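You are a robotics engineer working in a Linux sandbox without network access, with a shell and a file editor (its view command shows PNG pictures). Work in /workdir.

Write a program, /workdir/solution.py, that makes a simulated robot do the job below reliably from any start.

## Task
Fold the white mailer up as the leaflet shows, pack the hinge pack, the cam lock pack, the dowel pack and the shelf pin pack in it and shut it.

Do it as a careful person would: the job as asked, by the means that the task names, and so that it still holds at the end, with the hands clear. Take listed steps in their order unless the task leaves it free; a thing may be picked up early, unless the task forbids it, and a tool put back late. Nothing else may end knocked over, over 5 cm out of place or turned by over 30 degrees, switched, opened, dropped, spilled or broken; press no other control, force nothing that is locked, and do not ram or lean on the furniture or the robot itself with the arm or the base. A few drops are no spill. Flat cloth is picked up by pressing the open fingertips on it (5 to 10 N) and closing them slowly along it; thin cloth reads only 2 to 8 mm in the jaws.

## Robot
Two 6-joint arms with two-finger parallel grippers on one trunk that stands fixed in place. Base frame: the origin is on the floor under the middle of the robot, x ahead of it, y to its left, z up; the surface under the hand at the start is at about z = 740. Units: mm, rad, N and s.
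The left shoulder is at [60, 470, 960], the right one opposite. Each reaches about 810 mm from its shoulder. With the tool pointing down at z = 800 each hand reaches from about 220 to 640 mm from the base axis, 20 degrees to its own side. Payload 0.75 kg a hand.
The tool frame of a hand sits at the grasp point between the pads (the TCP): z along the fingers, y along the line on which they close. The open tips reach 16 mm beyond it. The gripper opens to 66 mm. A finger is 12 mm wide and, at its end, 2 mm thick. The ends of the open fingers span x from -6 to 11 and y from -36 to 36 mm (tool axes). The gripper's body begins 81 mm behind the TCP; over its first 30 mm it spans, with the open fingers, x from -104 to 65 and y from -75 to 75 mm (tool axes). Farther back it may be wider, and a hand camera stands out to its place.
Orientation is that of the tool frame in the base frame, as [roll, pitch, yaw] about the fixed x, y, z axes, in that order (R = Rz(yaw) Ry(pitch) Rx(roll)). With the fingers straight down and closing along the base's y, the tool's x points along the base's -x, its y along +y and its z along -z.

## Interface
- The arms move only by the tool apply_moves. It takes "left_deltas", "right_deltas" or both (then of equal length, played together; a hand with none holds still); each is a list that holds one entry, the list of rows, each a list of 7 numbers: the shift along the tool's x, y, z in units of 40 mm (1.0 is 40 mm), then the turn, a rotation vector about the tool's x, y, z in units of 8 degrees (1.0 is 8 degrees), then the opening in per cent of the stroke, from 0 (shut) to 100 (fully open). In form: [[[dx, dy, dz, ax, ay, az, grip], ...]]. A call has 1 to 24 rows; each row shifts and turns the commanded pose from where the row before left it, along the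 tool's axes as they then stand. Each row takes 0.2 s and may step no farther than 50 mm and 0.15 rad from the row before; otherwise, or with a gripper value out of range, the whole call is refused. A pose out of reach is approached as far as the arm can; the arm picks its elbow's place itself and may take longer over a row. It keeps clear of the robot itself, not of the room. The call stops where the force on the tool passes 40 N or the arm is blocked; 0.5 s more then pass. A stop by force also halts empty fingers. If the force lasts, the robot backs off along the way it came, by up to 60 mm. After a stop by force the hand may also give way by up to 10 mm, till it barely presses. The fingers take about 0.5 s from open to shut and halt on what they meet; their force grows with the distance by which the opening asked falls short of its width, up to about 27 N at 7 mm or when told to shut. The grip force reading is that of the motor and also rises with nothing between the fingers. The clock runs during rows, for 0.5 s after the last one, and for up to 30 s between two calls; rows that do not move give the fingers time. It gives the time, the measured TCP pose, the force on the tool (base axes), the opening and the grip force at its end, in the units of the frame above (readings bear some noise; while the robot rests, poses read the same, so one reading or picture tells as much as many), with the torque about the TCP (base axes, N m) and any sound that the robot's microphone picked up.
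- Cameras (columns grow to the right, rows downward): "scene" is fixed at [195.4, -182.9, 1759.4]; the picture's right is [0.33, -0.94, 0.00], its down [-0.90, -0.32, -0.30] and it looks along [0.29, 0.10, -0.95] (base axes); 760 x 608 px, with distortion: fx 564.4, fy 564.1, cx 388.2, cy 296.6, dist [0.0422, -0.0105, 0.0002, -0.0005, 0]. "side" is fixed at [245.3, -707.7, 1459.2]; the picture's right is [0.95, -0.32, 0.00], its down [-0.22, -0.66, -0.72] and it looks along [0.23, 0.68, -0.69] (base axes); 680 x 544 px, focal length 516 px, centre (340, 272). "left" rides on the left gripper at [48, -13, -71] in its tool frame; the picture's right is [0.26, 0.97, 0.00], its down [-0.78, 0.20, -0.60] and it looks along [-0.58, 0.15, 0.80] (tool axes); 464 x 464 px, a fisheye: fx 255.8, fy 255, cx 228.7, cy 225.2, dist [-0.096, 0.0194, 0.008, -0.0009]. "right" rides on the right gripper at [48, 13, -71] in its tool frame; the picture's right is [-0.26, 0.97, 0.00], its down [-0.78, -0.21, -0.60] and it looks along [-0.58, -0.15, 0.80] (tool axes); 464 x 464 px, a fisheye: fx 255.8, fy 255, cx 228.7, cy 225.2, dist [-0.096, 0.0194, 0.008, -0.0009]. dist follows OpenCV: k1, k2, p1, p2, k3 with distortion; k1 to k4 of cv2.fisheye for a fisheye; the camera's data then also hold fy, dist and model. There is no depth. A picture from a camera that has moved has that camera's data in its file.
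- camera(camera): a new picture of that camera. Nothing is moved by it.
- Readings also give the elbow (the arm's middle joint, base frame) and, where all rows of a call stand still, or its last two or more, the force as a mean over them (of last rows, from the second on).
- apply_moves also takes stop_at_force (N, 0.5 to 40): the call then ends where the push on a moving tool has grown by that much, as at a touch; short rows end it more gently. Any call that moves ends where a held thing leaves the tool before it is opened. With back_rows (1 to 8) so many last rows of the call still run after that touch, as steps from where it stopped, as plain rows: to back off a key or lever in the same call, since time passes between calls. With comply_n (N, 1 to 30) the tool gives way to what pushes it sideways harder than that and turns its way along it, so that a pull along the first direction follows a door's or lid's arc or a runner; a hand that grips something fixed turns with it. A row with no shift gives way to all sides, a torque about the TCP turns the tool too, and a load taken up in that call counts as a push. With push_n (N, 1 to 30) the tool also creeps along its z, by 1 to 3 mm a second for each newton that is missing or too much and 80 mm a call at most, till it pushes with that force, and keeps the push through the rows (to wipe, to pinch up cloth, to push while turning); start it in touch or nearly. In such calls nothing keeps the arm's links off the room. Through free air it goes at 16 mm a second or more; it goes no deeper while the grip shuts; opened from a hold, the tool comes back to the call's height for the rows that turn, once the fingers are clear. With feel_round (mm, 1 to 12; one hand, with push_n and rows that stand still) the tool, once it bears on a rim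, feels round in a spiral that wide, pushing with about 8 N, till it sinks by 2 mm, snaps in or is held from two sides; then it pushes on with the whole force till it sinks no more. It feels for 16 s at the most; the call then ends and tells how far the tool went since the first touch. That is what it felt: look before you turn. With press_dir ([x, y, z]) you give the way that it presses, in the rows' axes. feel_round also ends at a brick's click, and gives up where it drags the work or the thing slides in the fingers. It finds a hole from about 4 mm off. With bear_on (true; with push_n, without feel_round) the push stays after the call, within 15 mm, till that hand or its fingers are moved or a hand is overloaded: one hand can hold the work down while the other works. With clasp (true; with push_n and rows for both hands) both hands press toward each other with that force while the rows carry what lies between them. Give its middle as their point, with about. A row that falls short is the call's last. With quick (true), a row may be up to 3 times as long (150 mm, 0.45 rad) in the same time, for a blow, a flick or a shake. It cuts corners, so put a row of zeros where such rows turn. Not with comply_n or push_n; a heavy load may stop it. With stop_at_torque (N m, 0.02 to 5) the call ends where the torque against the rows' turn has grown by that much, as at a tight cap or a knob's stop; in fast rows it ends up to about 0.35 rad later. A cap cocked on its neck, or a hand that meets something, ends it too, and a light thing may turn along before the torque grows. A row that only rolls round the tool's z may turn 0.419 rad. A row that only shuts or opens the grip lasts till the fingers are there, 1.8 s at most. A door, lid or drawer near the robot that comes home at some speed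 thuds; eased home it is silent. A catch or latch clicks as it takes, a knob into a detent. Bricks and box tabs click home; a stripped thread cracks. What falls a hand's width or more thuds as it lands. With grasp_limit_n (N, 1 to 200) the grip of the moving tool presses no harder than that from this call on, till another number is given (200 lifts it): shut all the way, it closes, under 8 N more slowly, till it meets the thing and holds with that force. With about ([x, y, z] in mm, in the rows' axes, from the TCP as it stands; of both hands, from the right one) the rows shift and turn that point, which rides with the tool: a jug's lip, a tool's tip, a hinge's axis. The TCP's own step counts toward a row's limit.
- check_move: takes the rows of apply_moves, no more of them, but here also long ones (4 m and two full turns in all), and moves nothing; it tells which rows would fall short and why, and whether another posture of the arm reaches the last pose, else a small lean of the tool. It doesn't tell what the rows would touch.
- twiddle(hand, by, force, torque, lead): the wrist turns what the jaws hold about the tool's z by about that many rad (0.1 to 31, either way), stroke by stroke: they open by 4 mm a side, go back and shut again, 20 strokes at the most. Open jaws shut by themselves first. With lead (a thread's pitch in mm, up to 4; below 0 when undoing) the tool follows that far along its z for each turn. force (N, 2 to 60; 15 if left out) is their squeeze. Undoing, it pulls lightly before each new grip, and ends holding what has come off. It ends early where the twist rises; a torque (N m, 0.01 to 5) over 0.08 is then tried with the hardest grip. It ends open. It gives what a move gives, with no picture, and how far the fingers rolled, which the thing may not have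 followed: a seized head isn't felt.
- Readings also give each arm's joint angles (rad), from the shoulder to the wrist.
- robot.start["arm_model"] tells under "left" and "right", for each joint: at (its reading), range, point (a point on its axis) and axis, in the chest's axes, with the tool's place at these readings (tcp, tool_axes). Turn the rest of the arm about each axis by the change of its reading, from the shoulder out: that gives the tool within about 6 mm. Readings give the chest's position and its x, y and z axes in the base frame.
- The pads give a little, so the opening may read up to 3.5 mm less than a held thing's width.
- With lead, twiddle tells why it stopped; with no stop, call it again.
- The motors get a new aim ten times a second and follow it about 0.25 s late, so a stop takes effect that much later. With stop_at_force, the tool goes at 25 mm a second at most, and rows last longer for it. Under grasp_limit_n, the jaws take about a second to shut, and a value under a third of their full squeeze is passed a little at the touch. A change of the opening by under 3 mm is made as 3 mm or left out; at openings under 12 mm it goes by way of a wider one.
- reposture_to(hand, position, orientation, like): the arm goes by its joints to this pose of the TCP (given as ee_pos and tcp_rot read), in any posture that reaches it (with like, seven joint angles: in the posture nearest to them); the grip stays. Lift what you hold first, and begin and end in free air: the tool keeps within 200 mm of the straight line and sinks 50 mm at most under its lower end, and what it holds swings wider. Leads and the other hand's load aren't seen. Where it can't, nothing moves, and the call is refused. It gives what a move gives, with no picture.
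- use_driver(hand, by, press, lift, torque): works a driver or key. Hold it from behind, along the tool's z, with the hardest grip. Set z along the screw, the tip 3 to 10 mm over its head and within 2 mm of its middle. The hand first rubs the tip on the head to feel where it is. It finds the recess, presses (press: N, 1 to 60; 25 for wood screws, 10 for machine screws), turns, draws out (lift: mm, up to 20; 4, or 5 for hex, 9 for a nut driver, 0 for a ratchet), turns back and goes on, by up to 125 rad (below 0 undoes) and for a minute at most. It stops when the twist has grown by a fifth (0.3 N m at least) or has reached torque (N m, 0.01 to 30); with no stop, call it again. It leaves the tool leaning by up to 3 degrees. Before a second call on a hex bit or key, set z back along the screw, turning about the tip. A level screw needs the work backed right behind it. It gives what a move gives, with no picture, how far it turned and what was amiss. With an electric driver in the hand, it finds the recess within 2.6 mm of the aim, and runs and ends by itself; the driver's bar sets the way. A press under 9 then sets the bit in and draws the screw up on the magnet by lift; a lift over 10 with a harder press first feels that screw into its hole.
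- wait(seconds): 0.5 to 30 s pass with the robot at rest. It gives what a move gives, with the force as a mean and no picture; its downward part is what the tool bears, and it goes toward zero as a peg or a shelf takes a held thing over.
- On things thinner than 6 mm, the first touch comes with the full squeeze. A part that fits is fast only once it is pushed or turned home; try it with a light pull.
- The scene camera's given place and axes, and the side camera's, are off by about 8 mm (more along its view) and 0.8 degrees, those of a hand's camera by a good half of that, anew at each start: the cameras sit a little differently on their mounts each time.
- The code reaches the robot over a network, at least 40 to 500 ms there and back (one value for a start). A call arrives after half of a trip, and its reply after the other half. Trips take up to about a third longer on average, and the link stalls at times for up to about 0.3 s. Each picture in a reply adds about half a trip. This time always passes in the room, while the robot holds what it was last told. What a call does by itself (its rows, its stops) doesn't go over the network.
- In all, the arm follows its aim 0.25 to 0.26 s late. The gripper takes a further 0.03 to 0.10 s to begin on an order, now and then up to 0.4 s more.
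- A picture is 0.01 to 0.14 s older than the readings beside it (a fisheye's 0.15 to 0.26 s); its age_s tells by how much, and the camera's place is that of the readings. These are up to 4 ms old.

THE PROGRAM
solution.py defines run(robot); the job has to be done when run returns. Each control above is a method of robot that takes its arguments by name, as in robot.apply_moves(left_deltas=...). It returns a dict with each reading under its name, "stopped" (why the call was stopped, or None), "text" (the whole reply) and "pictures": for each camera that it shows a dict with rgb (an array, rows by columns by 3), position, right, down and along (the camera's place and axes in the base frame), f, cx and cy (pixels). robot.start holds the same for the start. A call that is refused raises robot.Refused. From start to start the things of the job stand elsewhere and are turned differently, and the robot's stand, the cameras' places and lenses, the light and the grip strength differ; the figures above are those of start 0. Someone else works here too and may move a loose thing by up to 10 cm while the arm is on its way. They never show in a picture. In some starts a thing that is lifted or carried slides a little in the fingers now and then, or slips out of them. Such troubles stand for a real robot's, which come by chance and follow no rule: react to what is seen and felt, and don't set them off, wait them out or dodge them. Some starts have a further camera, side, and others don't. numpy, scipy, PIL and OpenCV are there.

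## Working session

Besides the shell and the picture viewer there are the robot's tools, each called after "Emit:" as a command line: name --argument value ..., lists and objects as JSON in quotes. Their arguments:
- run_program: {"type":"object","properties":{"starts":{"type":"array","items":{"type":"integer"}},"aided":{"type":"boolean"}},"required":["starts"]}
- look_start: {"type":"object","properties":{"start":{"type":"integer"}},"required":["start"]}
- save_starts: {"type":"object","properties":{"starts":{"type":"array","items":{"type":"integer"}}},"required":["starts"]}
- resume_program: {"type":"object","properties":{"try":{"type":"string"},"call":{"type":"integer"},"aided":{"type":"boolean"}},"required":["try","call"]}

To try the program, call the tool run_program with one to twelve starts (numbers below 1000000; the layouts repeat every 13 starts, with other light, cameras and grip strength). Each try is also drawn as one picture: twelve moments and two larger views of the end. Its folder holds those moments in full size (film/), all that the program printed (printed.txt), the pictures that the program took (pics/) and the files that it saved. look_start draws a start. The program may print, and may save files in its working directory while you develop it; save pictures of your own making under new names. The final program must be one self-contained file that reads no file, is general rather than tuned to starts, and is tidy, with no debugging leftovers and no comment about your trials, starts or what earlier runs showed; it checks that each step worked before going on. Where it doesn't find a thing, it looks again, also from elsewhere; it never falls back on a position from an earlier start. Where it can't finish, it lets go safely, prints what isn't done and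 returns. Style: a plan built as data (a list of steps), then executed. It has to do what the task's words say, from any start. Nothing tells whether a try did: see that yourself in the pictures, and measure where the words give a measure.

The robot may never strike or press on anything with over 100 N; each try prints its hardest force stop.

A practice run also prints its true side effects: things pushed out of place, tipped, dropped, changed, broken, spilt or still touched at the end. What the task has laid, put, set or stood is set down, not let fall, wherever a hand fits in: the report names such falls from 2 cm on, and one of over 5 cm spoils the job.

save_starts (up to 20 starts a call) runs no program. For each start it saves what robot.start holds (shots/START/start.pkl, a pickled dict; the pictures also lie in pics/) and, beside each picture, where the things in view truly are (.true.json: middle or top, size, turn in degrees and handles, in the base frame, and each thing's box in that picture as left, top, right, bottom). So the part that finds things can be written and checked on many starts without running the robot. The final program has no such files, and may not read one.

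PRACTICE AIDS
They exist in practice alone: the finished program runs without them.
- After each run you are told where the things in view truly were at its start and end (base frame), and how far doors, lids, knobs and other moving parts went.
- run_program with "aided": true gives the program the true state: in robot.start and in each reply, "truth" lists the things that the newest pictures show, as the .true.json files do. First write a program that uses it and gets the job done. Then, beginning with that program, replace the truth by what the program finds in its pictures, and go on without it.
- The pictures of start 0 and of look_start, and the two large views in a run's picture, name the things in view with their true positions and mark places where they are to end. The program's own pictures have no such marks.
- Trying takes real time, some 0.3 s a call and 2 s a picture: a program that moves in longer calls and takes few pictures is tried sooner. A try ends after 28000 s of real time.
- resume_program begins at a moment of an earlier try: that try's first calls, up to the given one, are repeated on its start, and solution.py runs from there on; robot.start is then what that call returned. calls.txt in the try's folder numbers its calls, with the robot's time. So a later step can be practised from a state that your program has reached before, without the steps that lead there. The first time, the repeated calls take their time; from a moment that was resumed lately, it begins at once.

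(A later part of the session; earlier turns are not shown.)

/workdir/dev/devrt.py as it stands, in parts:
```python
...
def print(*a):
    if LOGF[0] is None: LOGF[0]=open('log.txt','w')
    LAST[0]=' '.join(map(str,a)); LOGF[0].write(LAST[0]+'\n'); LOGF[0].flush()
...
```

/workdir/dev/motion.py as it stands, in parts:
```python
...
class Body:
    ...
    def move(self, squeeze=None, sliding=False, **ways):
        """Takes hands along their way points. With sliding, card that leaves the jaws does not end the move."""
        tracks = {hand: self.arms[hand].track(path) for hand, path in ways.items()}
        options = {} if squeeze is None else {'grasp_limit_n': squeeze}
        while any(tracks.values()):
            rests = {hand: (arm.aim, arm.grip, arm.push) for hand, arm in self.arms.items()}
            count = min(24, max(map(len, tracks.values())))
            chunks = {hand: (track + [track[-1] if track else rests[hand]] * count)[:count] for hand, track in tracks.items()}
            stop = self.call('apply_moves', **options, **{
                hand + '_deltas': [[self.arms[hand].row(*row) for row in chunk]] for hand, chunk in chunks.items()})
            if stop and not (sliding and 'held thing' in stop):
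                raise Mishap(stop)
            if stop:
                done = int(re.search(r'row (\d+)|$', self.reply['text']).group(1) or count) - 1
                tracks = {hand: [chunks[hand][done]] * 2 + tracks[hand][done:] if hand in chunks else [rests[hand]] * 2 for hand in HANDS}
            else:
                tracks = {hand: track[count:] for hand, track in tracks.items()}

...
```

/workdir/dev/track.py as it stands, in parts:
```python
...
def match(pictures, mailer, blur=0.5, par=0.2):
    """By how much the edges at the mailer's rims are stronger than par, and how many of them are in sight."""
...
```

Emit:
run_program --starts '[1,3,5,7,9,11,12,2]' --aided true

```text
start 1: the program ran to its end; ended at 1265 s after 463 calls; force stops 0; side effects: none; picture: runs/067_start1/film.png
truly, at the start (base frame, mm): white mailer middle [302.0, 1.0, 741.0], turned -111.0 degrees; hinge pack middle [290.0, 371.0, 751.0], turned -83.0 degrees; white mailer inside top [306.0, 0.0, 743.0], turned -111.0 degrees; cam lock pack middle [456.0, 302.0, 749.0], turned 85.0 degrees; dowel pack middle [433.0, -359.0, 749.0], turned 56.0 degrees; shelf pin pack middle [510.0, -232.0, 748.0], turned -66.0 degrees; white mailer right lid wing middle [422.0, -162.0, 741.0], turned to 0.0 degrees (shut 90.0, open 0.0); white mailer right back ear middle [337.0, -141.0, 741.0], turned to 0.0 degrees (shut 90.0, open 0.0); white mailer lid middle [461.0, -61.0, 741.0], turned to -0.0 degrees (shut 90.0, open 0.0); white mailer back wall middle [382.0, -30.0, 741.0], turned to -0.0 degrees (shut 90.0, open 0.0); white mailer right outer wall middle [256.0, -118.0, 741.0], turned to -0.0 degrees (shut 90.0, open 0.0); white mailer right wall top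 middle [244.0, -149.0, 741.0], turned to 0.0 degrees (shut 90.0, open 0.0); white mailer right inner wall middle [232.0, -179.0, 741.0], turned to 0.0 degrees (shut 90.0, open 0.0); white mailer tuck flap middle [536.0, -90.0, 741.0], turned to -0.0 degrees (shut 90.0, open 0.0); white mailer left outer wall middle [349.0, 121.0, 741.0], turned to -0.0 degrees (shut 90.0, open 0.0); white mailer left wall top middle [361.0, 151.0, 741.0], turned to 0.0 degrees (shut 90.0, open 0.0)
truly, at the end (base frame, mm): white mailer middle [470.0, 16.0, 741.0], turned -81.0 degrees; hinge pack middle [459.0, 48.0, 754.0], turned 8.0 degrees; cam lock pack middle [470.0, -16.0, 752.0], turned -172.0 degrees; dowel pack middle [460.0, 45.0, 774.0], turned -172.0 degrees; shelf pin pack middle [466.0, -14.0, 769.0], turned -172.0 degrees; white mailer left lid wing middle [454.0, 101.0, 819.0], turned to 92.7 degrees (shut 90.0, open 0.0); white mailer left wall top middle [454.0, 110.0, 801.0], turned to 89.6 degrees (shut 90.0, open 0.0); white mailer right lid wing middle [482.0, -68.0, 819.0], turned to 95.1 degrees (shut 90.0, open 0.0); white mailer right wall top middle [485.0, -78.0, 801.0], turned to 89.2 degrees (shut 90.0, open 0.0); white mailer left outer wall middle [454.0, 113.0, 771.0], turned to 89.5 degrees (shut 90.0, open 0.0); white mailer left inner wall middle [455.0, 106.0, 772.0], turned to 89.7 degrees (shut 90.0, open 0.0); white mailer right outer wall middle [486.0, -81.0, 771.0], turned to 89.5 degrees (shut 90.0, open 0.0); white mailer right inner wall middle [485.0, -74.0, 772.0], turned to 90.1 degrees (shut 90.0, open 0.0); white mailer tuck flap middle [416.0, 7.0, 861.0], turned to 57.3 degrees (shut 90.0, open 0.0); white mailer lid middle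 [482.0, 18.0, 835.0], turned to 49.9 degrees (shut 90.0, open 0.0); white mailer front wall middle [414.0, 7.0, 771.0], turned to 90.4 degrees (shut 90.0, open 0.0)
truly, parts that move: white mailer right lid wing turns from 90 (shut) to 0 (open) degrees: 0 at the start, 0 to 161.9 on the way, 95.1 at the end; white mailer right back ear turns from 90 (shut) to 0 (open) degrees: 0 at the start, -1.1 to 130.9 on the way, 89.5 at the end; white mailer lid turns from 90 (shut) to 0 (open) degrees: -0 at the start, -0 to 82.9 on the way, 49.9 at the end; white mailer back wall turns from 90 (shut) to 0 (open) degrees: -0 at the start, -0 to 91.3 on the way, 90.7 at the end; white mailer right outer wall turns from 90 (shut) to 0 (open) degrees: -0 at the start, -0 to 90.4 on the way, 89.5 at the end; white mailer right wall top turns from 90 (shut) to 0 (open) degrees: 0 at the start, 0 to 99 on the way, 89.2 at the end; white mailer right inner wall turns from 90 (shut) to 0 (open) degrees: 0 at the start, 0 to 109.3 on the way, 90.1 at the end; white mailer tuck flap turns from 90 (shut) to 0 (open) degrees: -0 at the start, -0 to 98.5 on the way, 57.3 at the end
UNFINISHED at 17 tuck the lid in it did not work in 4 attempts

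start 3: the program ran to its end; ended at 1295 s after 451 calls; force stops 0; side effects: none; picture: runs/067_start3/film.png
truly, at the start (base frame, mm): white mailer middle [356.0, -56.0, 741.0], turned -76.0 degrees; hinge pack middle [509.0, 297.0, 751.0], turned -142.0 degrees; white mailer inside top [360.0, -55.0, 743.0], turned -76.0 degrees; cam lock pack middle [251.0, 288.0, 749.0], turned -109.0 degrees; dowel pack middle [251.0, -309.0, 749.0], turned 49.0 degrees; shelf pin pack middle [547.0, -317.0, 748.0], turned -9.0 degrees; white mailer right outer wall middle [386.0, -180.0, 741.0], turned to -0.0 degrees (shut 90.0, open 0.0); white mailer right wall top middle [394.0, -212.0, 741.0], turned to 0.0 degrees (shut 90.0, open 0.0); white mailer right inner wall middle [402.0, -243.0, 741.0], turned to 0.0 degrees (shut 90.0, open 0.0); white mailer right front ear middle [302.0, -192.0, 741.0], turned to -0.0 degrees (shut 90.0, open 0.0); white mailer right back ear middle [467.0, -152.0, 741.0], turned to 0.0 degrees (shut 90.0, open 0.0); white mailer left wall top middle [317.0, 101.0, 741.0], turned to 0.0 degrees (shut 90.0, open 0.0); white mailer left outer wall middle [325.0, 69.0, 741.0], turned to -0.0 degrees (shut 90.0, open 0.0); white mailer left inner wall middle [310.0, 132.0, 741.0], turned to 0.0 degrees (shut 90.0, open 0.0); white mailer front wall middle [272.0, -76.0, 741.0], turned to 0.0 degrees (shut 90.0, open 0.0); white mailer left back ear middle [409.0, 81.0, 741.0], turned to 0.0 degrees (shut 90.0, open 0.0)
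truly, at the end (base frame, mm): white mailer middle [463.0, 13.0, 741.0], turned -78.0 degrees; hinge pack middle [459.0, 49.0, 754.0], turned -168.0 degrees; white mailer inside top [467.0, 14.0, 743.0], turned -78.0 degrees; cam lock pack middle [467.0, -16.0, 752.0], turned 13.0 degrees; dowel pack middle [455.0, 48.0, 774.0], turned -169.0 degrees; shelf pin pack middle [467.0, -14.0, 769.0], turned 13.0 degrees; white mailer left lid wing middle [444.0, 98.0, 818.0], turned to 91.1 degrees (shut 90.0, open 0.0); white mailer left wall top middle [444.0, 107.0, 801.0], turned to 89.5 degrees (shut 90.0, open 0.0); white mailer right lid wing middle [479.0, -71.0, 818.0], turned to 93.7 degrees (shut 90.0, open 0.0); white mailer right wall top middle [483.0, -80.0, 801.0], turned to 90.3 degrees (shut 90.0, open 0.0); white mailer right front ear middle [452.0, -86.0, 769.0], turned to 89.5 degrees (shut 90.0, open 0.0); white mailer left outer wall middle [443.0, 110.0, 771.0], turned to 89.5 degrees (shut 90.0, open 0.0); white mailer left front ear middle [413.0, 100.0, 769.0], turned to 89.5 degrees (shut 90.0, open 0.0); white mailer right outer wall middle [484.0, -83.0, 771.0], turned to 89.5 degrees (shut 90.0, open 0.0); white mailer left inner wall middle [445.0, 103.0, 772.0], turned to 89.8 degrees (shut 90.0, open 0.0); white mailer right inner wall middle [482.0, -76.0, 771.0], turned to 89.0 degrees (shut 90.0, open 0.0)
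truly, parts that move: white mailer right outer wall turns from 90 (shut) to 0 (open) degrees: -0 at the start, -0 to 90.4 on the way, 89.5 at the end; white mailer right wall top turns from 90 (shut) to 0 (open) degrees: 0 at the start, 0 to 98.1 on the way, 90.3 at the end; white mailer right inner wall turns from 90 (shut) to 0 (open) degrees: 0 at the start, 0 to 107.7 on the way, 89 at the end; white mailer right front ear turns from 90 (shut) to 0 (open) degrees: -0 at the start, -19 to 141.6 on the way, 89.5 at the end; white mailer right back ear turns from 90 (shut) to 0 (open) degrees: 0 at the start, -1 to 135.5 on the way, 89.5 at the end; white mailer left wall top turns from 90 (shut) to 0 (open) degrees: 0 at the start, -0.8 to 97.4 on the way, 89.5 at the end; white mailer left outer wall turns from 90 (shut) to 0 (open) degrees: -0 at the start, -0.2 to 90.5 on the way, 89.5 at the end; white mailer left inner wall turns from 90 (shut) to 0 (open) degrees: 0 at the start, 0 to 109.2 on the way, 89.8 at the end
UNFINISHED at 17 tuck the lid in it did not work in 4 attempts

start 5: the program ran to its end; ended at 1266 s after 444 calls; force stops 0; side effects: none; picture: runs/067_start5/film.png
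truly, at the start (base frame, mm): white mailer middle [366.0, -1.0, 741.0], turned -57.0 degrees; hinge pack middle [447.0, 282.0, 751.0], turned 172.0 degrees; white mailer inside top [369.0, 2.0, 743.0], turned -57.0 degrees; cam lock pack middle [416.0, 372.0, 749.0], turned -59.0 degrees; dowel pack middle [467.0, -377.0, 749.0], turned 127.0 degrees; shelf pin pack middle [529.0, -250.0, 748.0], turned 14.0 degrees; white mailer right front ear middle [360.0, -147.0, 741.0], turned to -0.0 degrees (shut 90.0, open 0.0); white mailer left outer wall middle [296.0, 107.0, 741.0], turned to -0.0 degrees (shut 90.0, open 0.0); white mailer left wall top middle [278.0, 134.0, 741.0], turned to 0.0 degrees (shut 90.0, open 0.0); white mailer left inner wall middle [260.0, 161.0, 741.0], turned to 0.0 degrees (shut 90.0, open 0.0); white mailer front wall middle [294.0, -47.0, 741.0], turned to 0.0 degrees (shut 90.0, open 0.0); white mailer left front ear middle [229.0, 54.0, 741.0], turned to -0.0 degrees (shut 90.0, open 0.0); white mailer right outer wall middle [435.0, -108.0, 741.0], turned to -0.0 degrees (shut 90.0, open 0.0); white mailer left back ear middle [371.0, 146.0, 741.0], turned to 0.0 degrees (shut 90.0, open 0.0); white mailer right wall top middle [453.0, -135.0, 741.0], turned to 0.0 degrees (shut 90.0, open 0.0); white mailer right inner wall middle [471.0, -162.0, 741.0], turned to 0.0 degrees (shut 90.0, open 0.0)
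truly, at the end (base frame, mm): white mailer middle [466.0, 5.0, 741.0], turned -79.0 degrees; hinge pack middle [453.0, 37.0, 754.0], turned 7.0 degrees; cam lock pack middle [465.0, -25.0, 752.0], turned -170.0 degrees; dowel pack middle [455.0, 35.0, 774.0], turned 9.0 degrees; shelf pin pack middle [466.0, -22.0, 769.0], turned 10.0 degrees; white mailer left lid wing middle [448.0, 89.0, 818.0], turned to 92.6 degrees (shut 90.0, open 0.0); white mailer left wall top middle [448.0, 98.0, 801.0], turned to 88.7 degrees (shut 90.0, open 0.0); white mailer right lid wing middle [480.0, -78.0, 819.0], turned to 96.9 degrees (shut 90.0, open 0.0); white mailer right wall top middle [484.0, -89.0, 800.0], turned to 91.1 degrees (shut 90.0, open 0.0); white mailer right front ear middle [453.0, -95.0, 769.0], turned to 89.5 degrees (shut 90.0, open 0.0); white mailer left outer wall middle [447.0, 101.0, 771.0], turned to 89.5 degrees (shut 90.0, open 0.0); white mailer left front ear middle [417.0, 92.0, 769.0], turned to 89.5 degrees (shut 90.0, open 0.0); white mailer right outer wall middle [485.0, -92.0, 771.0], turned to 89.5 degrees (shut 90.0, open 0.0); white mailer left inner wall middle [448.0, 94.0, 772.0], turned to 90.6 degrees (shut 90.0, open 0.0); white mailer right inner wall middle [483.0, -85.0, 771.0], turned to 88.2 degrees (shut 90.0, open 0.0); white mailer left back ear middle [478.0, 104.0, 769.0], turned to 89.5 degrees (shut 90.0, open 0.0)
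truly, parts that move: white mailer right front ear turns from 90 (shut) to 0 (open) degrees: -0 at the start, -20.5 to 138.9 on the way, 89.5 at the end; white mailer left outer wall turns from 90 (shut) to 0 (open) degrees: -0 at the start, -1.7 to 90.5 on the way, 89.5 at the end; white mailer left wall top turns from 90 (shut) to 0 (open) degrees: 0 at the start, -0.9 to 96.6 on the way, 88.7 at the end; white mailer left inner wall turns from 90 (shut) to 0 (open) degrees: 0 at the start, 0 to 110.7 on the way, 90.6 at the end; white mailer front wall turns from 90 (shut) to 0 (open) degrees: 0 at the start, 0 to 143.7 on the way, 90.5 at the end; white mailer left front ear turns from 90 (shut) to 0 (open) degrees: -0 at the start, -38.6 to 134.6 on the way, 89.5 at the end; white mailer right outer wall turns from 90 (shut) to 0 (open) degrees: -0 at the start, -0 to 90.4 on the way, 89.5 at the end; white mailer left back ear turns from 90 (shut) to 0 (open) degrees: 0 at the start, -7.5 to 133.7 on the way, 89.5 at the end
UNFINISHED at 17 tuck the lid in it did not work in 4 attempts

start 7: the program ran to its end; ended at 1369 s after 449 calls; force stops 0; side effects: none; picture: runs/067_start7/film.png
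truly, at the start (base frame, mm): white mailer middle [331.0, -77.0, 741.0], turned -79.0 degrees; hinge pack middle [374.0, 339.0, 751.0], turned 109.0 degrees; white mailer inside top [335.0, -76.0, 743.0], turned -79.0 degrees; cam lock pack middle [455.0, 289.0, 749.0], turned 99.0 degrees; dowel pack middle [312.0, -379.0, 749.0], turned -11.0 degrees; shelf pin pack middle [450.0, -321.0, 748.0], turned -158.0 degrees; white mailer left inner wall middle [293.0, 112.0, 741.0], turned to 0.0 degrees (shut 90.0, open 0.0); white mailer right outer wall middle [356.0, -203.0, 741.0], turned to -0.0 degrees (shut 90.0, open 0.0); white mailer left wall top middle [299.0, 81.0, 741.0], turned to 0.0 degrees (shut 90.0, open 0.0); white mailer right front ear middle [271.0, -211.0, 741.0], turned to -0.0 degrees (shut 90.0, open 0.0); white mailer front wall middle [247.0, -94.0, 741.0], turned to 0.0 degrees (shut 90.0, open 0.0); white mailer right wall top middle [362.0, -235.0, 741.0], turned to 0.0 degrees (shut 90.0, open 0.0); white mailer left outer wall middle [305.0, 48.0, 741.0], turned to -0.0 degrees (shut 90.0, open 0.0); white mailer left back ear middle [390.0, 57.0, 741.0], turned to 0.0 degrees (shut 90.0, open 0.0); white mailer right back ear middle [437.0, -178.0, 741.0], turned to 0.0 degrees (shut 90.0, open 0.0); white mailer right inner wall middle [369.0, -266.0, 741.0], turned to 0.0 degrees (shut 90.0, open 0.0)
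truly, at the end (base frame, mm): white mailer middle [459.0, 9.0, 741.0], turned -79.0 degrees; hinge pack middle [443.0, 39.0, 754.0], turned 12.0 degrees; white mailer inside top [463.0, 10.0, 743.0], turned -79.0 degrees; cam lock pack middle [459.0, -24.0, 752.0], turned 11.0 degrees; dowel pack middle [450.0, 39.0, 774.0], turned -169.0 degrees; shelf pin pack middle [464.0, -22.0, 769.0], turned 10.0 degrees; white mailer left lid wing middle [440.0, 94.0, 818.0], turned to 89.6 degrees (shut 90.0, open 0.0); white mailer left wall top middle [440.0, 102.0, 801.0], turned to 88.9 degrees (shut 90.0, open 0.0); white mailer right lid wing middle [474.0, -74.0, 818.0], turned to 96.1 degrees (shut 90.0, open 0.0); white mailer right wall top middle [478.0, -84.0, 801.0], turned to 89.7 degrees (shut 90.0, open 0.0); white mailer left front ear middle [410.0, 96.0, 769.0], turned to 89.5 degrees (shut 90.0, open 0.0); white mailer left outer wall middle [440.0, 106.0, 771.0], turned to 89.5 degrees (shut 90.0, open 0.0); white mailer right front ear middle [447.0, -90.0, 769.0], turned to 89.5 degrees (shut 90.0, open 0.0); white mailer right outer wall middle [479.0, -87.0, 771.0], turned to 89.5 degrees (shut 90.0, open 0.0); white mailer left inner wall middle [441.0, 99.0, 772.0], turned to 90.4 degrees (shut 90.0, open 0.0); white mailer right inner wall middle [477.0, -80.0, 772.0], turned to 89.6 degrees (shut 90.0, open 0.0)
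truly, parts that move: white mailer left inner wall turns from 90 (shut) to 0 (open) degrees: 0 at the start, 0 to 110 on the way, 90.4 at the end; white mailer right outer wall turns from 90 (shut) to 0 (open) degrees: -0 at the start, -0 to 90.4 on the way, 89.5 at the end; white mailer left wall top turns from 90 (shut) to 0 (open) degrees: 0 at the start, -0.7 to 97.5 on the way, 88.9 at the end; white mailer right front ear turns from 90 (shut) to 0 (open) degrees: -0 at the start, -13.2 to 136.8 on the way, 89.5 at the end; white mailer front wall turns from 90 (shut) to 0 (open) degrees: 0 at the start, 0 to 141.2 on the way, 90.4 at the end; white mailer right wall top turns from 90 (shut) to 0 (open) degrees: 0 at the start, 0 to 98.8 on the way, 89.7 at the end; white mailer left outer wall turns from 90 (shut) to 0 (open) degrees: -0 at the start, -0.2 to 90.5 on the way, 89.5 at the end; white mailer left back ear turns from 90 (shut) to 0 (open) degrees: 0 at the start, -7.6 to 127.7 on the way, 89.5 at the end
UNFINISHED at 17 tuck the lid in it did not work in 4 attempts

start 9: the program ran to its end; ended at 1174 s after 419 calls; force stops 0; side effects: none; picture: runs/067_start9/film.png
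truly, at the start (base frame, mm): white mailer middle [355.0, 50.0, 741.0], turned -94.0 degrees; hinge pack middle [574.0, 369.0, 751.0], turned -149.0 degrees; white mailer inside top [359.0, 50.0, 743.0], turned -94.0 degrees; cam lock pack middle [477.0, 402.0, 749.0], turned 91.0 degrees; dowel pack middle [315.0, -303.0, 749.0], turned 132.0 degrees; shelf pin pack middle [462.0, -208.0, 748.0], turned 160.0 degrees; white mailer right outer wall middle [346.0, -78.0, 741.0], turned to -0.0 degrees (shut 90.0, open 0.0); white mailer right wall top middle [344.0, -111.0, 741.0], turned to 0.0 degrees (shut 90.0, open 0.0); white mailer right inner wall middle [342.0, -143.0, 741.0], turned to 0.0 degrees (shut 90.0, open 0.0); white mailer right front ear middle [262.0, -64.0, 741.0], turned to -0.0 degrees (shut 90.0, open 0.0); white mailer right back ear middle [431.0, -76.0, 741.0], turned to 0.0 degrees (shut 90.0, open 0.0); white mailer left inner wall middle [369.0, 243.0, 741.0], turned to 0.0 degrees (shut 90.0, open 0.0); white mailer left wall top middle [367.0, 210.0, 741.0], turned to 0.0 degrees (shut 90.0, open 0.0); white mailer front wall middle [270.0, 56.0, 741.0], turned to 0.0 degrees (shut 90.0, open 0.0); white mailer back wall middle [441.0, 44.0, 741.0], turned to -0.0 degrees (shut 90.0, open 0.0); white mailer left back ear middle [448.0, 163.0, 741.0], turned to 0.0 degrees (shut 90.0, open 0.0)
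truly, at the end (base frame, mm): white mailer middle [456.0, 17.0, 741.0], turned -78.0 degrees; hinge pack middle [447.0, 48.0, 754.0], turned -168.0 degrees; white mailer inside top [460.0, 18.0, 743.0], turned -78.0 degrees; cam lock pack middle [459.0, -15.0, 752.0], turned 12.0 degrees; dowel pack middle [445.0, 47.0, 774.0], turned 12.0 degrees; shelf pin pack middle [456.0, -15.0, 769.0], turned 13.0 degrees; white mailer left lid wing middle [436.0, 100.0, 818.0], turned to 94.2 degrees (shut 90.0, open 0.0); white mailer left wall top middle [436.0, 110.0, 801.0], turned to 88.7 degrees (shut 90.0, open 0.0); white mailer right lid wing middle [471.0, -67.0, 818.0], turned to 95.0 degrees (shut 90.0, open 0.0); white mailer right wall top middle [475.0, -76.0, 800.0], turned to 90.5 degrees (shut 90.0, open 0.0); white mailer left outer wall middle [436.0, 114.0, 771.0], turned to 89.5 degrees (shut 90.0, open 0.0); white mailer left front ear middle [406.0, 104.0, 769.0], turned to 89.5 degrees (shut 90.0, open 0.0); white mailer right front ear middle [444.0, -82.0, 769.0], turned to 89.5 degrees (shut 90.0, open 0.0); white mailer right outer wall middle [476.0, -79.0, 771.0], turned to 89.5 degrees (shut 90.0, open 0.0); white mailer left inner wall middle [437.0, 107.0, 772.0], turned to 90.6 degrees (shut 90.0, open 0.0); white mailer right inner wall middle [474.0, -72.0, 771.0], turned to 88.8 degrees (shut 90.0, open 0.0)
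truly, parts that move: white mailer right outer wall turns from 90 (shut) to 0 (open) degrees: -0 at the start, -0 to 90.4 on the way, 89.5 at the end; white mailer right wall top turns from 90 (shut) to 0 (open) degrees: 0 at the start, 0 to 98.3 on the way, 90.5 at the end; white mailer right inner wall turns from 90 (shut) to 0 (open) degrees: 0 at the start, 0 to 108.4 on the way, 88.8 at the end; white mailer right front ear turns from 90 (shut) to 0 (open) degrees: -0 at the start, -12.8 to 138.6 on the way, 89.5 at the end; white mailer right back ear turns from 90 (shut) to 0 (open) degrees: 0 at the start, -1.1 to 135.5 on the way, 89.5 at the end; white mailer left inner wall turns from 90 (shut) to 0 (open) degrees: 0 at the start, 0 to 108.8 on the way, 90.6 at the end; white mailer left wall top turns from 90 (shut) to 0 (open) degrees: 0 at the start, -0.7 to 98.2 on the way, 88.7 at the end; white mailer front wall turns from 90 (shut) to 0 (open) degrees: 0 at the start, 0 to 141 on the way, 90.4 at the end
UNFINISHED at 17 tuck the lid in it did not work in 4 attempts

start 11: the program ran to its end; ended at 1412 s after 450 calls; force stops 0; side effects: none; picture: runs/067_start11/film.png
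truly, at the start (base frame, mm): white mailer middle [318.0, 57.0, 741.0], turned -115.0 degrees; hinge pack middle [585.0, 295.0, 751.0], turned -37.0 degrees; white mailer inside top [322.0, 55.0, 743.0], turned -115.0 degrees; cam lock pack middle [372.0, 356.0, 749.0], turned 152.0 degrees; dowel pack middle [240.0, -283.0, 749.0], turned 128.0 degrees; shelf pin pack middle [572.0, -230.0, 748.0], turned -81.0 degrees; white mailer right back ear middle [344.0, -87.0, 741.0], turned to 0.0 degrees (shut 90.0, open 0.0); white mailer right wall top middle [250.0, -89.0, 741.0], turned to 0.0 degrees (shut 90.0, open 0.0); white mailer right lid wing middle [427.0, -114.0, 741.0], turned to 0.0 degrees (shut 90.0, open 0.0); white mailer right outer wall middle [264.0, -59.0, 741.0], turned to -0.0 degrees (shut 90.0, open 0.0); white mailer right inner wall middle [236.0, -118.0, 741.0], turned to 0.0 degrees (shut 90.0, open 0.0); white mailer back wall middle [396.0, 20.0, 741.0], turned to -0.0 degrees (shut 90.0, open 0.0); white mailer lid middle [472.0, -15.0, 741.0], turned to -0.0 degrees (shut 90.0, open 0.0); white mailer right front ear middle [190.0, -15.0, 741.0], turned to -0.0 degrees (shut 90.0, open 0.0); white mailer left outer wall middle [372.0, 173.0, 741.0], turned to -0.0 degrees (shut 90.0, open 0.0); white mailer left front ear middle [292.0, 202.0, 741.0], turned to -0.0 degrees (shut 90.0, open 0.0)
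truly, at the end (base frame, mm): white mailer middle [373.0, 2.0, 741.0], turned -85.0 degrees; hinge pack middle [374.0, 31.0, 754.0], turned 4.0 degrees; white mailer inside top [377.0, 3.0, 743.0], turned -85.0 degrees; cam lock pack middle [381.0, -29.0, 752.0], turned 7.0 degrees; dowel pack middle [374.0, 28.0, 774.0], turned 3.0 degrees; shelf pin pack middle [382.0, -29.0, 769.0], turned -175.0 degrees; white mailer left wall top middle [366.0, 97.0, 801.0], turned to 84.6 degrees (shut 90.0, open 0.0); white mailer right wall top middle [381.0, -93.0, 801.0], turned to 89.5 degrees (shut 90.0, open 0.0); white mailer left outer wall middle [366.0, 101.0, 771.0], turned to 89.6 degrees (shut 90.0, open 0.0); white mailer right outer wall middle [381.0, -96.0, 771.0], turned to 89.5 degrees (shut 90.0, open 0.0); white mailer right front ear middle [349.0, -95.0, 770.0], turned to 89.5 degrees (shut 90.0, open 0.0); white mailer left inner wall middle [366.0, 93.0, 772.0], turned to 94.7 degrees (shut 90.0, open 0.0); white mailer left lid wing middle [367.0, 86.0, 777.0], turned to 98.3 degrees (shut 90.0, open 0.0); white mailer right inner wall middle [381.0, -89.0, 772.0], turned to 89.8 degrees (shut 90.0, open 0.0); white mailer right lid wing middle [381.0, -85.0, 776.0], turned to 89.0 degrees (shut 90.0, open 0.0); white mailer left back ear middle [397.0, 100.0, 769.0], turned to 89.5 degrees (shut 90.0, open 0.0)
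truly, parts that move: white mailer right back ear turns from 90 (shut) to 0 (open) degrees: 0 at the start, -1.1 to 129.8 on the way, 89.5 at the end; white mailer right wall top turns from 90 (shut) to 0 (open) degrees: 0 at the start, 0 to 98.9 on the way, 89.5 at the end; white mailer right lid wing turns from 90 (shut) to 0 (open) degrees: 0 at the start, 0 to 148.2 on the way, 89 at the end; white mailer right outer wall turns from 90 (shut) to 0 (open) degrees: -0 at the start, -0 to 90.4 on the way, 89.5 at the end; white mailer right inner wall turns from 90 (shut) to 0 (open) degrees: 0 at the start, 0 to 109.4 on the way, 89.8 at the end; white mailer back wall turns from 90 (shut) to 0 (open) degrees: -0 at the start, -0 to 91.3 on the way, 91.1 at the end; white mailer lid turns from 90 (shut) to 0 (open) degrees: -0 at the start, -0 to 91.3 on the way, 91.3 at the end; white mailer right front ear turns from 90 (shut) to 0 (open) degrees: -0 at the start, -16.8 to 141.9 on the way, 89.5 at the end
@18 press the lid shut: call 450, 1410 s, attempts 1

start 12: the program ran to its end; ended at 1280 s after 468 calls; force stops 0; side effects: none; picture: runs/067_start12/film.png
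truly, at the start (base frame, mm): white mailer middle [334.0, -58.0, 741.0], turned -102.0 degrees; hinge pack middle [334.0, 317.0, 751.0], turned -4.0 degrees; white mailer inside top [338.0, -59.0, 743.0], turned -102.0 degrees; cam lock pack middle [534.0, 303.0, 749.0], turned 19.0 degrees; dowel pack middle [509.0, -427.0, 749.0], turned -140.0 degrees; shelf pin pack middle [469.0, -291.0, 748.0], turned 36.0 degrees; white mailer left inner wall middle [375.0, 130.0, 741.0], turned to 0.0 degrees (shut 90.0, open 0.0); white mailer left wall top middle [368.0, 99.0, 741.0], turned to 0.0 degrees (shut 90.0, open 0.0); white mailer left front ear middle [277.0, 77.0, 741.0], turned to -0.0 degrees (shut 90.0, open 0.0); white mailer left outer wall middle [361.0, 67.0, 741.0], turned to -0.0 degrees (shut 90.0, open 0.0); white mailer left back ear middle [442.0, 41.0, 741.0], turned to 0.0 degrees (shut 90.0, open 0.0); white mailer front wall middle [250.0, -40.0, 741.0], turned to 0.0 degrees (shut 90.0, open 0.0); white mailer right outer wall middle [307.0, -184.0, 741.0], turned to -0.0 degrees (shut 90.0, open 0.0); white mailer right wall top middle [300.0, -216.0, 741.0], turned to 0.0 degrees (shut 90.0, open 0.0); white mailer right front ear middle [226.0, -158.0, 741.0], turned to -0.0 degrees (shut 90.0, open 0.0); white mailer right back ear middle [392.0, -193.0, 741.0], turned to 0.0 degrees (shut 90.0, open 0.0)
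truly, at the end (base frame, mm): white mailer middle [460.0, 10.0, 741.0], turned -80.0 degrees; hinge pack middle [450.0, 43.0, 754.0], turned -171.0 degrees; white mailer inside top [464.0, 11.0, 743.0], turned -80.0 degrees; cam lock pack middle [462.0, -20.0, 752.0], turned 8.0 degrees; dowel pack middle [449.0, 41.0, 774.0], turned 10.0 degrees; shelf pin pack middle [458.0, -19.0, 769.0], turned -170.0 degrees; white mailer left lid wing middle [443.0, 95.0, 818.0], turned to 93.0 degrees (shut 90.0, open 0.0); white mailer left wall top middle [443.0, 104.0, 801.0], turned to 88.5 degrees (shut 90.0, open 0.0); white mailer right lid wing middle [473.0, -74.0, 818.0], turned to 93.5 degrees (shut 90.0, open 0.0); white mailer right wall top middle [476.0, -84.0, 801.0], turned to 89.8 degrees (shut 90.0, open 0.0); white mailer left outer wall middle [443.0, 107.0, 771.0], turned to 89.5 degrees (shut 90.0, open 0.0); white mailer left front ear middle [413.0, 99.0, 769.0], turned to 89.5 degrees (shut 90.0, open 0.0); white mailer right front ear middle [445.0, -89.0, 769.0], turned to 89.5 degrees (shut 90.0, open 0.0); white mailer right outer wall middle [477.0, -87.0, 771.0], turned to 89.5 degrees (shut 90.0, open 0.0); white mailer left inner wall middle [444.0, 100.0, 772.0], turned to 90.8 degrees (shut 90.0, open 0.0); white mailer right inner wall middle [475.0, -80.0, 772.0], turned to 89.5 degrees (shut 90.0, open 0.0)
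truly, parts that move: white mailer left inner wall turns from 90 (shut) to 0 (open) degrees: 0 at the start, 0 to 113.2 on the way, 90.8 at the end; white mailer left wall top turns from 90 (shut) to 0 (open) degrees: 0 at the start, -0.8 to 97 on the way, 88.5 at the end; white mailer left front ear turns from 90 (shut) to 0 (open) degrees: -0 at the start, -37.9 to 138.5 on the way, 89.5 at the end; white mailer left outer wall turns from 90 (shut) to 0 (open) degrees: -0 at the start, -0.2 to 90.5 on the way, 89.5 at the end; white mailer left back ear turns from 90 (shut) to 0 (open) degrees: 0 at the start, -7.3 to 133.8 on the way, 89.5 at the end; white mailer front wall turns from 90 (shut) to 0 (open) degrees: 0 at the start, 0 to 141.4 on the way, 90.5 at the end; white mailer right outer wall turns from 90 (shut) to 0 (open) degrees: -0 at the start, -0 to 90.4 on the way, 89.5 at the end; white mailer right wall top turns from 90 (shut) to 0 (open) degrees: 0 at the start, 0 to 98.6 on the way, 89.8 at the end
UNFINISHED at 17 tuck the lid in it did not work in 4 attempts

start 2: the program ran to its end; ended at 1349 s after 448 calls; force stops 0; side effects: none; picture: runs/067_start2/film.png
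truly, at the start (base frame, mm): white mailer middle [353.0, 53.0, 741.0], turned -97.0 degrees; hinge pack middle [400.0, 411.0, 751.0], turned 124.0 degrees; white mailer inside top [357.0, 52.0, 743.0], turned -97.0 degrees; cam lock pack middle [542.0, 285.0, 749.0], turned 39.0 degrees; dowel pack middle [350.0, -240.0, 749.0], turned 116.0 degrees; shelf pin pack middle [462.0, -212.0, 748.0], turned 41.0 degrees; white mailer right wall top middle [334.0, -107.0, 741.0], turned to 0.0 degrees (shut 90.0, open 0.0); white mailer right outer wall middle [338.0, -74.0, 741.0], turned to -0.0 degrees (shut 90.0, open 0.0); white mailer right inner wall middle [330.0, -139.0, 741.0], turned to 0.0 degrees (shut 90.0, open 0.0); white mailer right back ear middle [423.0, -76.0, 741.0], turned to 0.0 degrees (shut 90.0, open 0.0); white mailer right front ear middle [255.0, -56.0, 741.0], turned to -0.0 degrees (shut 90.0, open 0.0); white mailer left wall top middle [371.0, 213.0, 741.0], turned to 0.0 degrees (shut 90.0, open 0.0); white mailer left outer wall middle [367.0, 180.0, 741.0], turned to -0.0 degrees (shut 90.0, open 0.0); white mailer left inner wall middle [375.0, 245.0, 741.0], turned to 0.0 degrees (shut 90.0, open 0.0); white mailer left front ear middle [282.0, 182.0, 741.0], turned to -0.0 degrees (shut 90.0, open 0.0); white mailer left back ear middle [451.0, 162.0, 741.0], turned to 0.0 degrees (shut 90.0, open 0.0)
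truly, at the end (base frame, mm): white mailer middle [469.0, -2.0, 741.0], turned -81.0 degrees; hinge pack middle [463.0, 27.0, 754.0], turned 9.0 degrees; white mailer inside top [473.0, -1.0, 743.0], turned -81.0 degrees; cam lock pack middle [474.0, -41.0, 752.0], turned 10.0 degrees; dowel pack middle [462.0, 25.0, 774.0], turned -172.0 degrees; shelf pin pack middle [470.0, -41.0, 769.0], turned -169.0 degrees; white mailer left lid wing middle [453.0, 82.0, 818.0], turned to 95.0 degrees (shut 90.0, open 0.0); white mailer left wall top middle [454.0, 92.0, 801.0], turned to 88.4 degrees (shut 90.0, open 0.0); white mailer right lid wing middle [480.0, -86.0, 818.0], turned to 95.0 degrees (shut 90.0, open 0.0); white mailer right wall top middle [484.0, -96.0, 801.0], turned to 90.0 degrees (shut 90.0, open 0.0); white mailer left front ear middle [423.0, 87.0, 769.0], turned to 89.5 degrees (shut 90.0, open 0.0); white mailer left outer wall middle [453.0, 96.0, 771.0], turned to 89.5 degrees (shut 90.0, open 0.0); white mailer right outer wall middle [484.0, -99.0, 771.0], turned to 89.5 degrees (shut 90.0, open 0.0); white mailer left inner wall middle [454.0, 89.0, 772.0], turned to 90.9 degrees (shut 90.0, open 0.0); white mailer right inner wall middle [483.0, -92.0, 772.0], turned to 89.3 degrees (shut 90.0, open 0.0); white mailer left back ear middle [484.0, 97.0, 769.0], turned to 89.5 degrees (shut 90.0, open 0.0)
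truly, parts that move: white mailer right wall top turns from 90 (shut) to 0 (open) degrees: 0 at the start, 0 to 98 on the way, 90 at the end; white mailer right outer wall turns from 90 (shut) to 0 (open) degrees: -0 at the start, -0 to 90.4 on the way, 89.5 at the end; white mailer right inner wall turns from 90 (shut) to 0 (open) degrees: 0 at the start, 0 to 108.9 on the way, 89.3 at the end; white mailer right back ear turns from 90 (shut) to 0 (open) degrees: 0 at the start, -1.1 to 138.6 on the way, 89.5 at the end; white mailer right front ear turns from 90 (shut) to 0 (open) degrees: -0 at the start, -19.7 to 136.1 on the way, 89.5 at the end; white mailer left wall top turns from 90 (shut) to 0 (open) degrees: 0 at the start, -0.7 to 98.5 on the way, 88.4 at the end; white mailer left outer wall turns from 90 (shut) to 0 (open) degrees: -0 at the start, -0.3 to 90.5 on the way, 89.5 at the end; white mailer left inner wall turns from 90 (shut) to 0 (open) degrees: 0 at the start, 0 to 109.4 on the way, 90.9 at the end
UNFINISHED at 17 tuck the lid in it did not work in 4 attempts
```

```bash
cd /workdir; cat > dev/pr.py <<'E'
# usage: pr.py run [first last] : compact print of a run's log ; no range: only the summary lines ; 'run' may be a glob ; -b brief ; -l only lid folds
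import sys,glob,re
brief='-b' in sys.argv; lid='-l' in sys.argv; sys.argv=[a for a in sys.argv if a not in('-b','-l')]
for f in sorted(glob.glob(f'/workdir/runs/{sys.argv[1]}/log.txt')+glob.glob(f'/workdir/runs/{sys.argv[1]}_*/log.txt')):
    print('==',f.split('/')[-2]); on=False; L=open(f).read().splitlines()
    for i,l in enumerate(L):
        m=re.match(r'(\d+) ',l)
        if lid: l=re.sub(r' (back|front|lbe|rbe|lfe|rfe|li|ri|lo|ro|lt|rt)=(8[5-9]|9[0-4])\b','',l)
        if len(sys.argv)>2:
            if sys.argv[2][0]=='@':
                if l.startswith(sys.argv[2]+' '): on=i
                elif on and i<=on+int(sys.argv[3]): print(re.sub(r'\[ +','[',re.sub(r'  +',' ',l)).replace('-0 ','0 ').replace('-0]','0]')[:200])
                continue
            if m: on=int(sys.argv[2])<=int(m.group(1))<=int(sys.argv[3])
            if on: print(re.sub(r'\[ +','[',re.sub(r'  +',' ',l)).replace('-0 ','0 ').replace('-0]','0]')[:230])
        elif not m:
            k=re.sub(r'(lfe|rfe|lbe|rbe|lt|rt|li|ri)=\S+','',l)
            if brief and i<len(L)-1 and (l.startswith('@') and 'attempts 1' in l and 'TILT' not in l or 'heard: click' in l or 'held thing' in l and '[' in l or l.startswith('  see') and '!' not in k and 'TILT' not in l and float(l.split()[2][1:])>0.42): continue
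            print(re.sub(r'  +',' ',l)[:200])
E
python3 dev/pr.py '067_*' -b | cut -c1-150; for s in 11 9 2; do python3 dev/pr.py 067_start$s @16 19 -l; done
```

```text
== 067_start1
Trouble while trying to pack the hinge pack: carry: stopped in row 21 (left hand): the held thing left the tool; the commanded pose is now the measure
@10 pack the hinge pack: call 298, 814 s, attempts 2 h:IN(-25 1 89 l3 s0.74)T[368 32 754] c:(457 339 84 s0.83)T[459 344 749] d:(427 -361 56 s0.85)T[ 4
UNFINISHED at 17 tuck the lid in it did not work in 4 attempts
== 067_start11
 see 233 c0.41 M(396 -12 -69) off(-10 -1 0.6) front=97 back=79 lid=16 lfe=83/90 lbe=94/90 lo=89/90 lt=87/81 li=87/98!
@14 fold the left wing: call 381, 1194 s, attempts 3
@18 press the lid shut: call 450, 1410 s, attempts 1
== 067_start12
@14 fold the left wing: call 364, 1012 s, attempts 2
UNFINISHED at 17 tuck the lid in it did not work in 4 attempts
== 067_start2
UNFINISHED at 17 tuck the lid in it did not work in 4 attempts
== 067_start3
UNFINISHED at 17 tuck the lid in it did not work in 4 attempts
== 067_start5
 [375] ['right hand out of reach, approached as far as the arm can: row 21 (row 21: the arm is stretched; short by 7.0 mm and 0.0 rad)']
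Trouble while trying to tuck the lid in: over the flap: a pose is out of reach.
UNFINISHED at 17 tuck the lid in it did not work in 4 attempts
== 067_start7
UNFINISHED at 17 tuck the lid in it did not work in 4 attempts
== 067_start9
 see 373 c0.37 M(401 -3 -85) off(-2 -2 -0.2) lid=55 flap=55
 see 388 c0.37 M(418 -3 -83) off(-2 -3 -0.7) lid=57 flap=56
UNFINISHED at 17 tuck the lid in it did not work in 4 attempts
== 067_start11
414 over the flap | r [0 43 188] e[0 -4 -1] F[-7 8 2] o56 M[364 2 741] -85 t0 lw=98 lid=6 rw=87 flap=51
415 steer the flap in | r [1 34 172] e[1 -2 2] F[-3 3 1] o56 M[364 2 741] -85 t0 lw=98 lid=10 rw=87 flap=66
416 steer the flap in | r [1 16 156] e[1 -1 -1] F[-5 8 4] o52 M[364 2 741] -85 t0 lw=98 lid=17 rw=87 flap=79
417 steer the flap in | r [1 2 141] e[1 1 -1] F[-5 6 5] o46 M[364 2 741] -85 t0 li=95 lw=98 lid=24 rw=87 flap=90
418 steer the flap in | r [0 -7 132] e[0 -1 0] F[-2 4 6] o41 M[364 2 741] -86 t0 li=95 lw=98 lid=31 rw=87 flap=97
 [419] ['stopped in row 5 (right hand): the held thing left the tool; the commanded pose is now the measured one']
420 steer the flap in | r [-4 -11 120] e[-4 -2 -5] F[-4 2 5] o35 M[368 5 741] -86 t0 li=95 lw=98 lid=41 rw=87 flap=110
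 [421] ['stopped in row 3 (right hand): the held thing left the tool; the commanded pose is now the measured one']
422 steer the flap in | r [-3 -16 112] e[-3 -3 -4] F[-5 2 2] o31 M[370 5 741] -86 t0 lw=98 lid=48 rw=88 flap=114
423 steer the flap in | r [0 -19 105] e[0 1 -2] F[-5 1 0] o31 M[373 3 741] -85 t0 lw=98 lid=53 rw=88 flap=111
424 steer the flap in | r [0 -25 97] e[0 0 0] F[-6 3 1] o31 M[374 3 741] -85 t0 lw=98 lid=60 rw=88 flap=107
425 steer the flap in | r [0 -28 93] e[0 0 4] F[-2 -1 4] o31 M[374 3 741] -85 t0 lw=98 lid=62 rw=88 flap=105
426 steer the flap in | r [-1 -30 85] e[-1 1 5] F[0 -1 5] o31 M[375 3 741] -85 t0 lw=98 lid=68 rw=88 flap=103
427 bring the lid down | r [2 -38 74] e[2 -4 -6] F[3 -1 3] o42 M[374 2 741] -85 t0 lw=98 lid=75 rw=89 flap=101
428 bring the lid down | r [1 -47 73] e[1 -5 -6] F[4 -2 1] o54 M[374 3 741] -85 t0 li=95 lw=98 lid=75 rw=89 flap=101
429 bring the lid down | r [1 -52 73] e[1 -3 -5] F[3 0 2] o66 M[374 3 741] -85 t0 lw=98 lid=76 rw=89 flap=101
430 bring the lid down | r [0 -53 74] e[0 -2 -1] F[5 -3 3] o66 M[374 3 741] -85 t0 li=95 lw=98 lid=77 rw=89 flap=100
431 bring the lid down | r [0 -55 70] e[0 -2 -2] F[3 -5 4] o66 M[374 3 741] -85 t0 li=95 lw=98 lid=81 rw=89 flap=97
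432 off the lid | r [249 -31 148] e[-1 -1 -2] F[0 5 -2] o66 M[374 2 741] -85 t0 li=95 lw=98 rw=89
== 067_start9
353 over the flap | r [-2 48 201] e[-2 -1 13] F[1 -2 0] o56 M[375 -1 741] -87 t0 lw=94 lid=6 rw=95 flap=53
354 steer the flap in | r [-2 38 172] e[-2 3 2] F[-8 7 3] o56 M[375 -1 741] -87 t0 lw=94 lid=11 rw=95 flap=62
355 steer the flap in | r [-2 16 156] e[-2 -2 -1] F[-8 7 4] o52 M[375 -1 741] -87 t0 lw=94 lid=20 rw=95 flap=74
356 steer the flap in | r [-2 -5 137] e[-2 -6 -5] F[-8 7 3] o47 M[375 -1 741] -87 t0 lw=94 lid=31 rw=95 flap=82
357 steer the flap in | r [-1 -10 132] e[-1 -5 0] F[-6 3 3] o41 M[378 -1 741] -87 t0 lw=94 lid=36 rw=95 flap=86
358 steer the flap in | r [5 -10 118] e[5 -1 -6] F[-5 3 3] o37 M[391 -3 741] -84 t0 lw=94 lid=48 rw=95 flap=85
359 steer the flap in | r [3 -14 112] e[3 -1 -4] F[-7 2 1] o31 M[399 -2 741] -85 t0 lw=94 lid=56 rw=95 flap=71
360 steer the flap in | r [2 -17 105] e[2 2 -2] F[-3 2 2] o31 M[401 -1 741] -85 t0 lw=94 lid=62 rw=95 flap=68
361 steer the flap in | r [2 -24 97] e[2 1 -1] F[-4 2 0] o30 M[401 -1 741] -85 t0 lw=94 lid=66 rw=95 flap=64
362 steer the flap in | r [0 -27 92] e[0 0 4] F[-1 1 2] o30 M[401 -1 741] -85 t0 lw=94 lid=67 rw=95 flap=63
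363 steer the flap in | r [-2 -31 84] e[-2 0 4] F[0 0 4] o31 M[402 -1 741] -85 t0 lw=94 lid=72 rw=95 flap=60
364 bring the lid down | r [5 -40 71] e[5 -6 -9] F[1 -1 2] o42 M[402 -1 741] -85 t0 lw=94 lid=79 rw=95 flap=53
365 bring the lid down | r [2 -47 73] e[2 -5 -6] F[5 -2 2] o54 M[402 -1 741] -85 t0 lw=94 lid=78 rw=95 flap=52
366 bring the lid down | r [1 -49 76] e[1 -1 -2] F[5 -2 1] o66 M[403 -1 741] -85 t0 lw=94 lid=76 rw=95 flap=52
367 bring the lid down | r [1 -52 72] e[1 0 -3] F[3 -3 2] o66 M[403 -1 741] -85 t0 lw=94 lid=80 rw=95 flap=52
368 bring the lid down | r [2 -53 69] e[2 0 -3] F[4 -2 2] o66 M[403 -1 741] -85 t0 lw=94 lid=84 rw=95 flap=52
369 off the lid | r [250 -29 152] e[0 1 2] F[-2 4 0] o66 M[403 -1 741] -85 t0 lw=94 rw=95
 see 373 c0.37 M(401 -3 -85) off(-2 -2 -0.2) lid=55 flap=55
374 over the flap | r [-3 -35 116] e[-3 1 1] F[0 1 3] o56 M[403 -1 741] -85 t0 lw=94 lid=54 rw=95 flap=52
== 067_start2
376 over the flap | r [-2 48 189] e[-2 -2 1] F[-5 7 1] o56 M[375 -7 741] -87 t0 lw=95 lid=5 rw=95 flap=53
377 steer the flap in | r [-2 35 173] e[-2 0 2] F[-6 6 2] o56 M[375 -7 741] -87 t0 lw=95 lid=10 rw=95 flap=65
378 steer the flap in | r [-1 16 154] e[-1 -2 -3] F[-2 -1 2] o52 M[375 -7 741] -87 t0 lw=95 lid=18 rw=95 flap=82
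379 steer the flap in | r [-1 -2 138] e[-1 -3 -4] F[-7 6 4] o46 M[375 -7 741] -87 t0 lw=95 lid=27 rw=95 flap=88
380 steer the flap in | r [-1 -7 131] e[-1 -2 -1] F[-5 3 4] o40 M[376 -7 741] -87 t0 lw=95 lid=32 rw=95 flap=98
 [381] ['stopped in row 4 (right hand): the held thing left the tool; the commanded pose is now the measured one']
382 steer the flap in | r [0 -15 121] e[0 -6 -3] F[-4 1 6] o35 M[376 -8 741] -87 t0 lw=95 lid=40 rw=95 flap=107
 [383] ['stopped in row 8 (right hand): the held thing left the tool; the commanded pose is now the measured one']
 [384] ['stopped in row 4 (right hand): the held thing left the tool; the commanded pose is now the measured one']
385 steer the flap in | r [3 -11 112] e[3 2 -4] F[-5 2 0] o32 M[389 -12 741] -87 t0 lw=95 lid=49 rw=95 flap=110
386 steer the flap in | r [4 -18 103] e[4 1 -4] F[-6 3 1] o32 M[389 -12 741] -87 t0 lw=95 lid=55 rw=95 flap=107
387 steer the flap in | r [3 -24 95] e[3 1 -3] F[-4 2 0] o32 M[389 -12 741] -87 t0 lw=95 lid=61 rw=95 flap=103
388 steer the flap in | r [0 -25 93] e[0 3 4] F[1 -1 5] o32 M[391 -10 741] -88 t0 lw=95 lid=63 rw=95 flap=98
389 steer the flap in | r [0 -30 82] e[0 1 1] F[1 0 4] o32 M[391 -9 741] -88 t0 lw=95 lid=70 rw=95 flap=91
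390 bring the lid down | r [6 -41 66] e[6 -6 -13] F[1 0 1] o42 M[392 -11 741] -87 t0 lw=95 lid=80 rw=95 flap=64
391 bring the lid down | r [5 -46 69] e[5 -4 -10] F[3 -1 2] o54 M[393 -11 741] -87 t0 lw=95 lid=79 rw=95 flap=64
392 bring the lid down | r [2 -52 71] e[2 -3 -7] F[2 0 0] o66 M[393 -11 741] -87 t0 lw=95 lid=78 rw=95 flap=64
393 bring the lid down | r [0 -53 76] e[0 -2 2] F[5 -3 2] o66 M[393 -11 741] -87 t0 lw=95 lid=76 rw=95 flap=64
394 bring the lid down | r [0 -55 72] e[0 -2 0] F[3 -3 2] o66 M[393 -11 741] -87 t0 lw=95 lid=81 rw=95 flap=64
```

```bash
cd /workdir; ls old old/* | head -60; grep -n -B2 -A28 "def tuck" old/*.py old/*/*.py 2>/dev/null | cut -c1-220 | tail -70
```

```text
old:
dev_v1

old/dev_v1:
base.py
build.py
calib.py
cam.py
carry.py
devrt.py
dry.py
exp1.py
exp10.py
exp11.py
exp12.py
exp13.py
exp14.py
exp15.py
exp16.py
exp17.py
exp18.py
exp19.py
exp2.py
exp20.py
exp21.py
exp22.py
exp23.py
exp24.py
exp25.py
exp26.py
exp27.py
exp28.py
exp29.py
exp3.py
exp30.py
exp31.py
exp32.py
exp4.py
exp5.py
exp6.py
exp7.py
exp8.py
exp9.py
fit0.py
kin.py
lid.py
mailer.py
mot0.py
motion.py
packs.py
pr.py
show.py
steps.py
track.py
view.py
vision.py
old/dev_v1/lid.py-61-
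old/dev_v1/lid.py-62-
old/dev_v1/lid.py:63:def tuck_lid(job, hand, x=-28.0):
old/dev_v1/lid.py-64-    """The jaws go over the lid's front crease: one finger steers the tuck flap in while the other brings the lid down."""
old/dev_v1/lid.py-65-    side = job.side(hand)
old/dev_v1/lid.py-66-
old/dev_v1/lid.py-67-    def jaws(point, finger, lean, grip, push):
old/dev_v1/lid.py-68-        wrist = leaning(lean, -BACK) + 0.3 * OUT
old/dev_v1/lid.py-69-        way = side.way(point, wrist, np.cross(wrist, leaning(90 + lean, -BACK)), grip, finger, 7.0)
old/dev_v1/lid.py-70-        return way._replace(push=side.axes @ (0.0, *push))
old/dev_v1/lid.py-71-
old/dev_v1/lid.py-72-    def on_flap(lid, flap, push=(0.0, 0.0)):
old/dev_v1/lid.py-73-        lean = lid - np.degrees(np.arccos((29 * np.sin(np.radians(flap)) + 2) / 42))
old/dev_v1/lid.py-74-        return jaws(on_panel('flap', {'back': 90, 'lid': lid, 'flap': flap}, x, 225.5 + 29)[0], -BACK, max(lean, 0), 42.0, push)
old/dev_v1/lid.py-75-
old/dev_v1/lid.py-76-    def on_lid(lid, lean, grip, force):
old/dev_v1/lid.py-77-        point, normal = on_panel('lid', {'back': 90, 'lid': lid}, x, 225.5 - 40)
old/dev_v1/lid.py-78-        return jaws(point, BACK, lean, grip, force * normal[1:])
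old/dev_v1/lid.py-79-
old/dev_v1/lid.py-80-    pin_side(job, OTHER[hand])
old/dev_v1/lid.py-81-    first = on_flap(job.mailer.folds['lid'], job.mailer.folds['flap'])
old/dev_v1/lid.py-82-    over = lifted(first, 22, 30)
old/dev_v1/lid.py-83-    job.go('over', **{hand: job.toward(hand, over._replace(p=over.p + side.axes @ (190, -20, 0))) + [over, lifted(first, 6, 10)]})
old/dev_v1/lid.py-84-    job.follow('tuck', hand, [on_flap(*pose) for pose in (
old/dev_v1/lid.py-85-        (10, 68), (18, 77, (0, -1)), (27, 86, (0, -2)), (36, 95, (0, -2)), (44, 104, (2, -3)), (50, 112, (3, -3)), (55, 117, (3, -3)),
old/dev_v1/lid.py-86-        (60, 118, (3, -3)), (65, 116, (3, -3)), (69, 112, (2, -3)))] + [on_lid(70, 20, 54, 5), on_lid(71, 16, 66, 6), on_lid(76, 10, 66, 7), on_lid(82, 6, 66, 8)])
old/dev_v1/lid.py-87-    look(job, hand)
old/dev_v1/lid.py-88-    on = job.here(hand)
old/dev_v1/lid.py-89-    job.go('off', **{hand: [lifted(on, 6, 4), lifted(on, 75, 12)]})
old/dev_v1/lid.py-90-    look(job, hand)
old/dev_v1/lid.py-91-    job.go('away', **{hand: [job.ready(hand)]})
```

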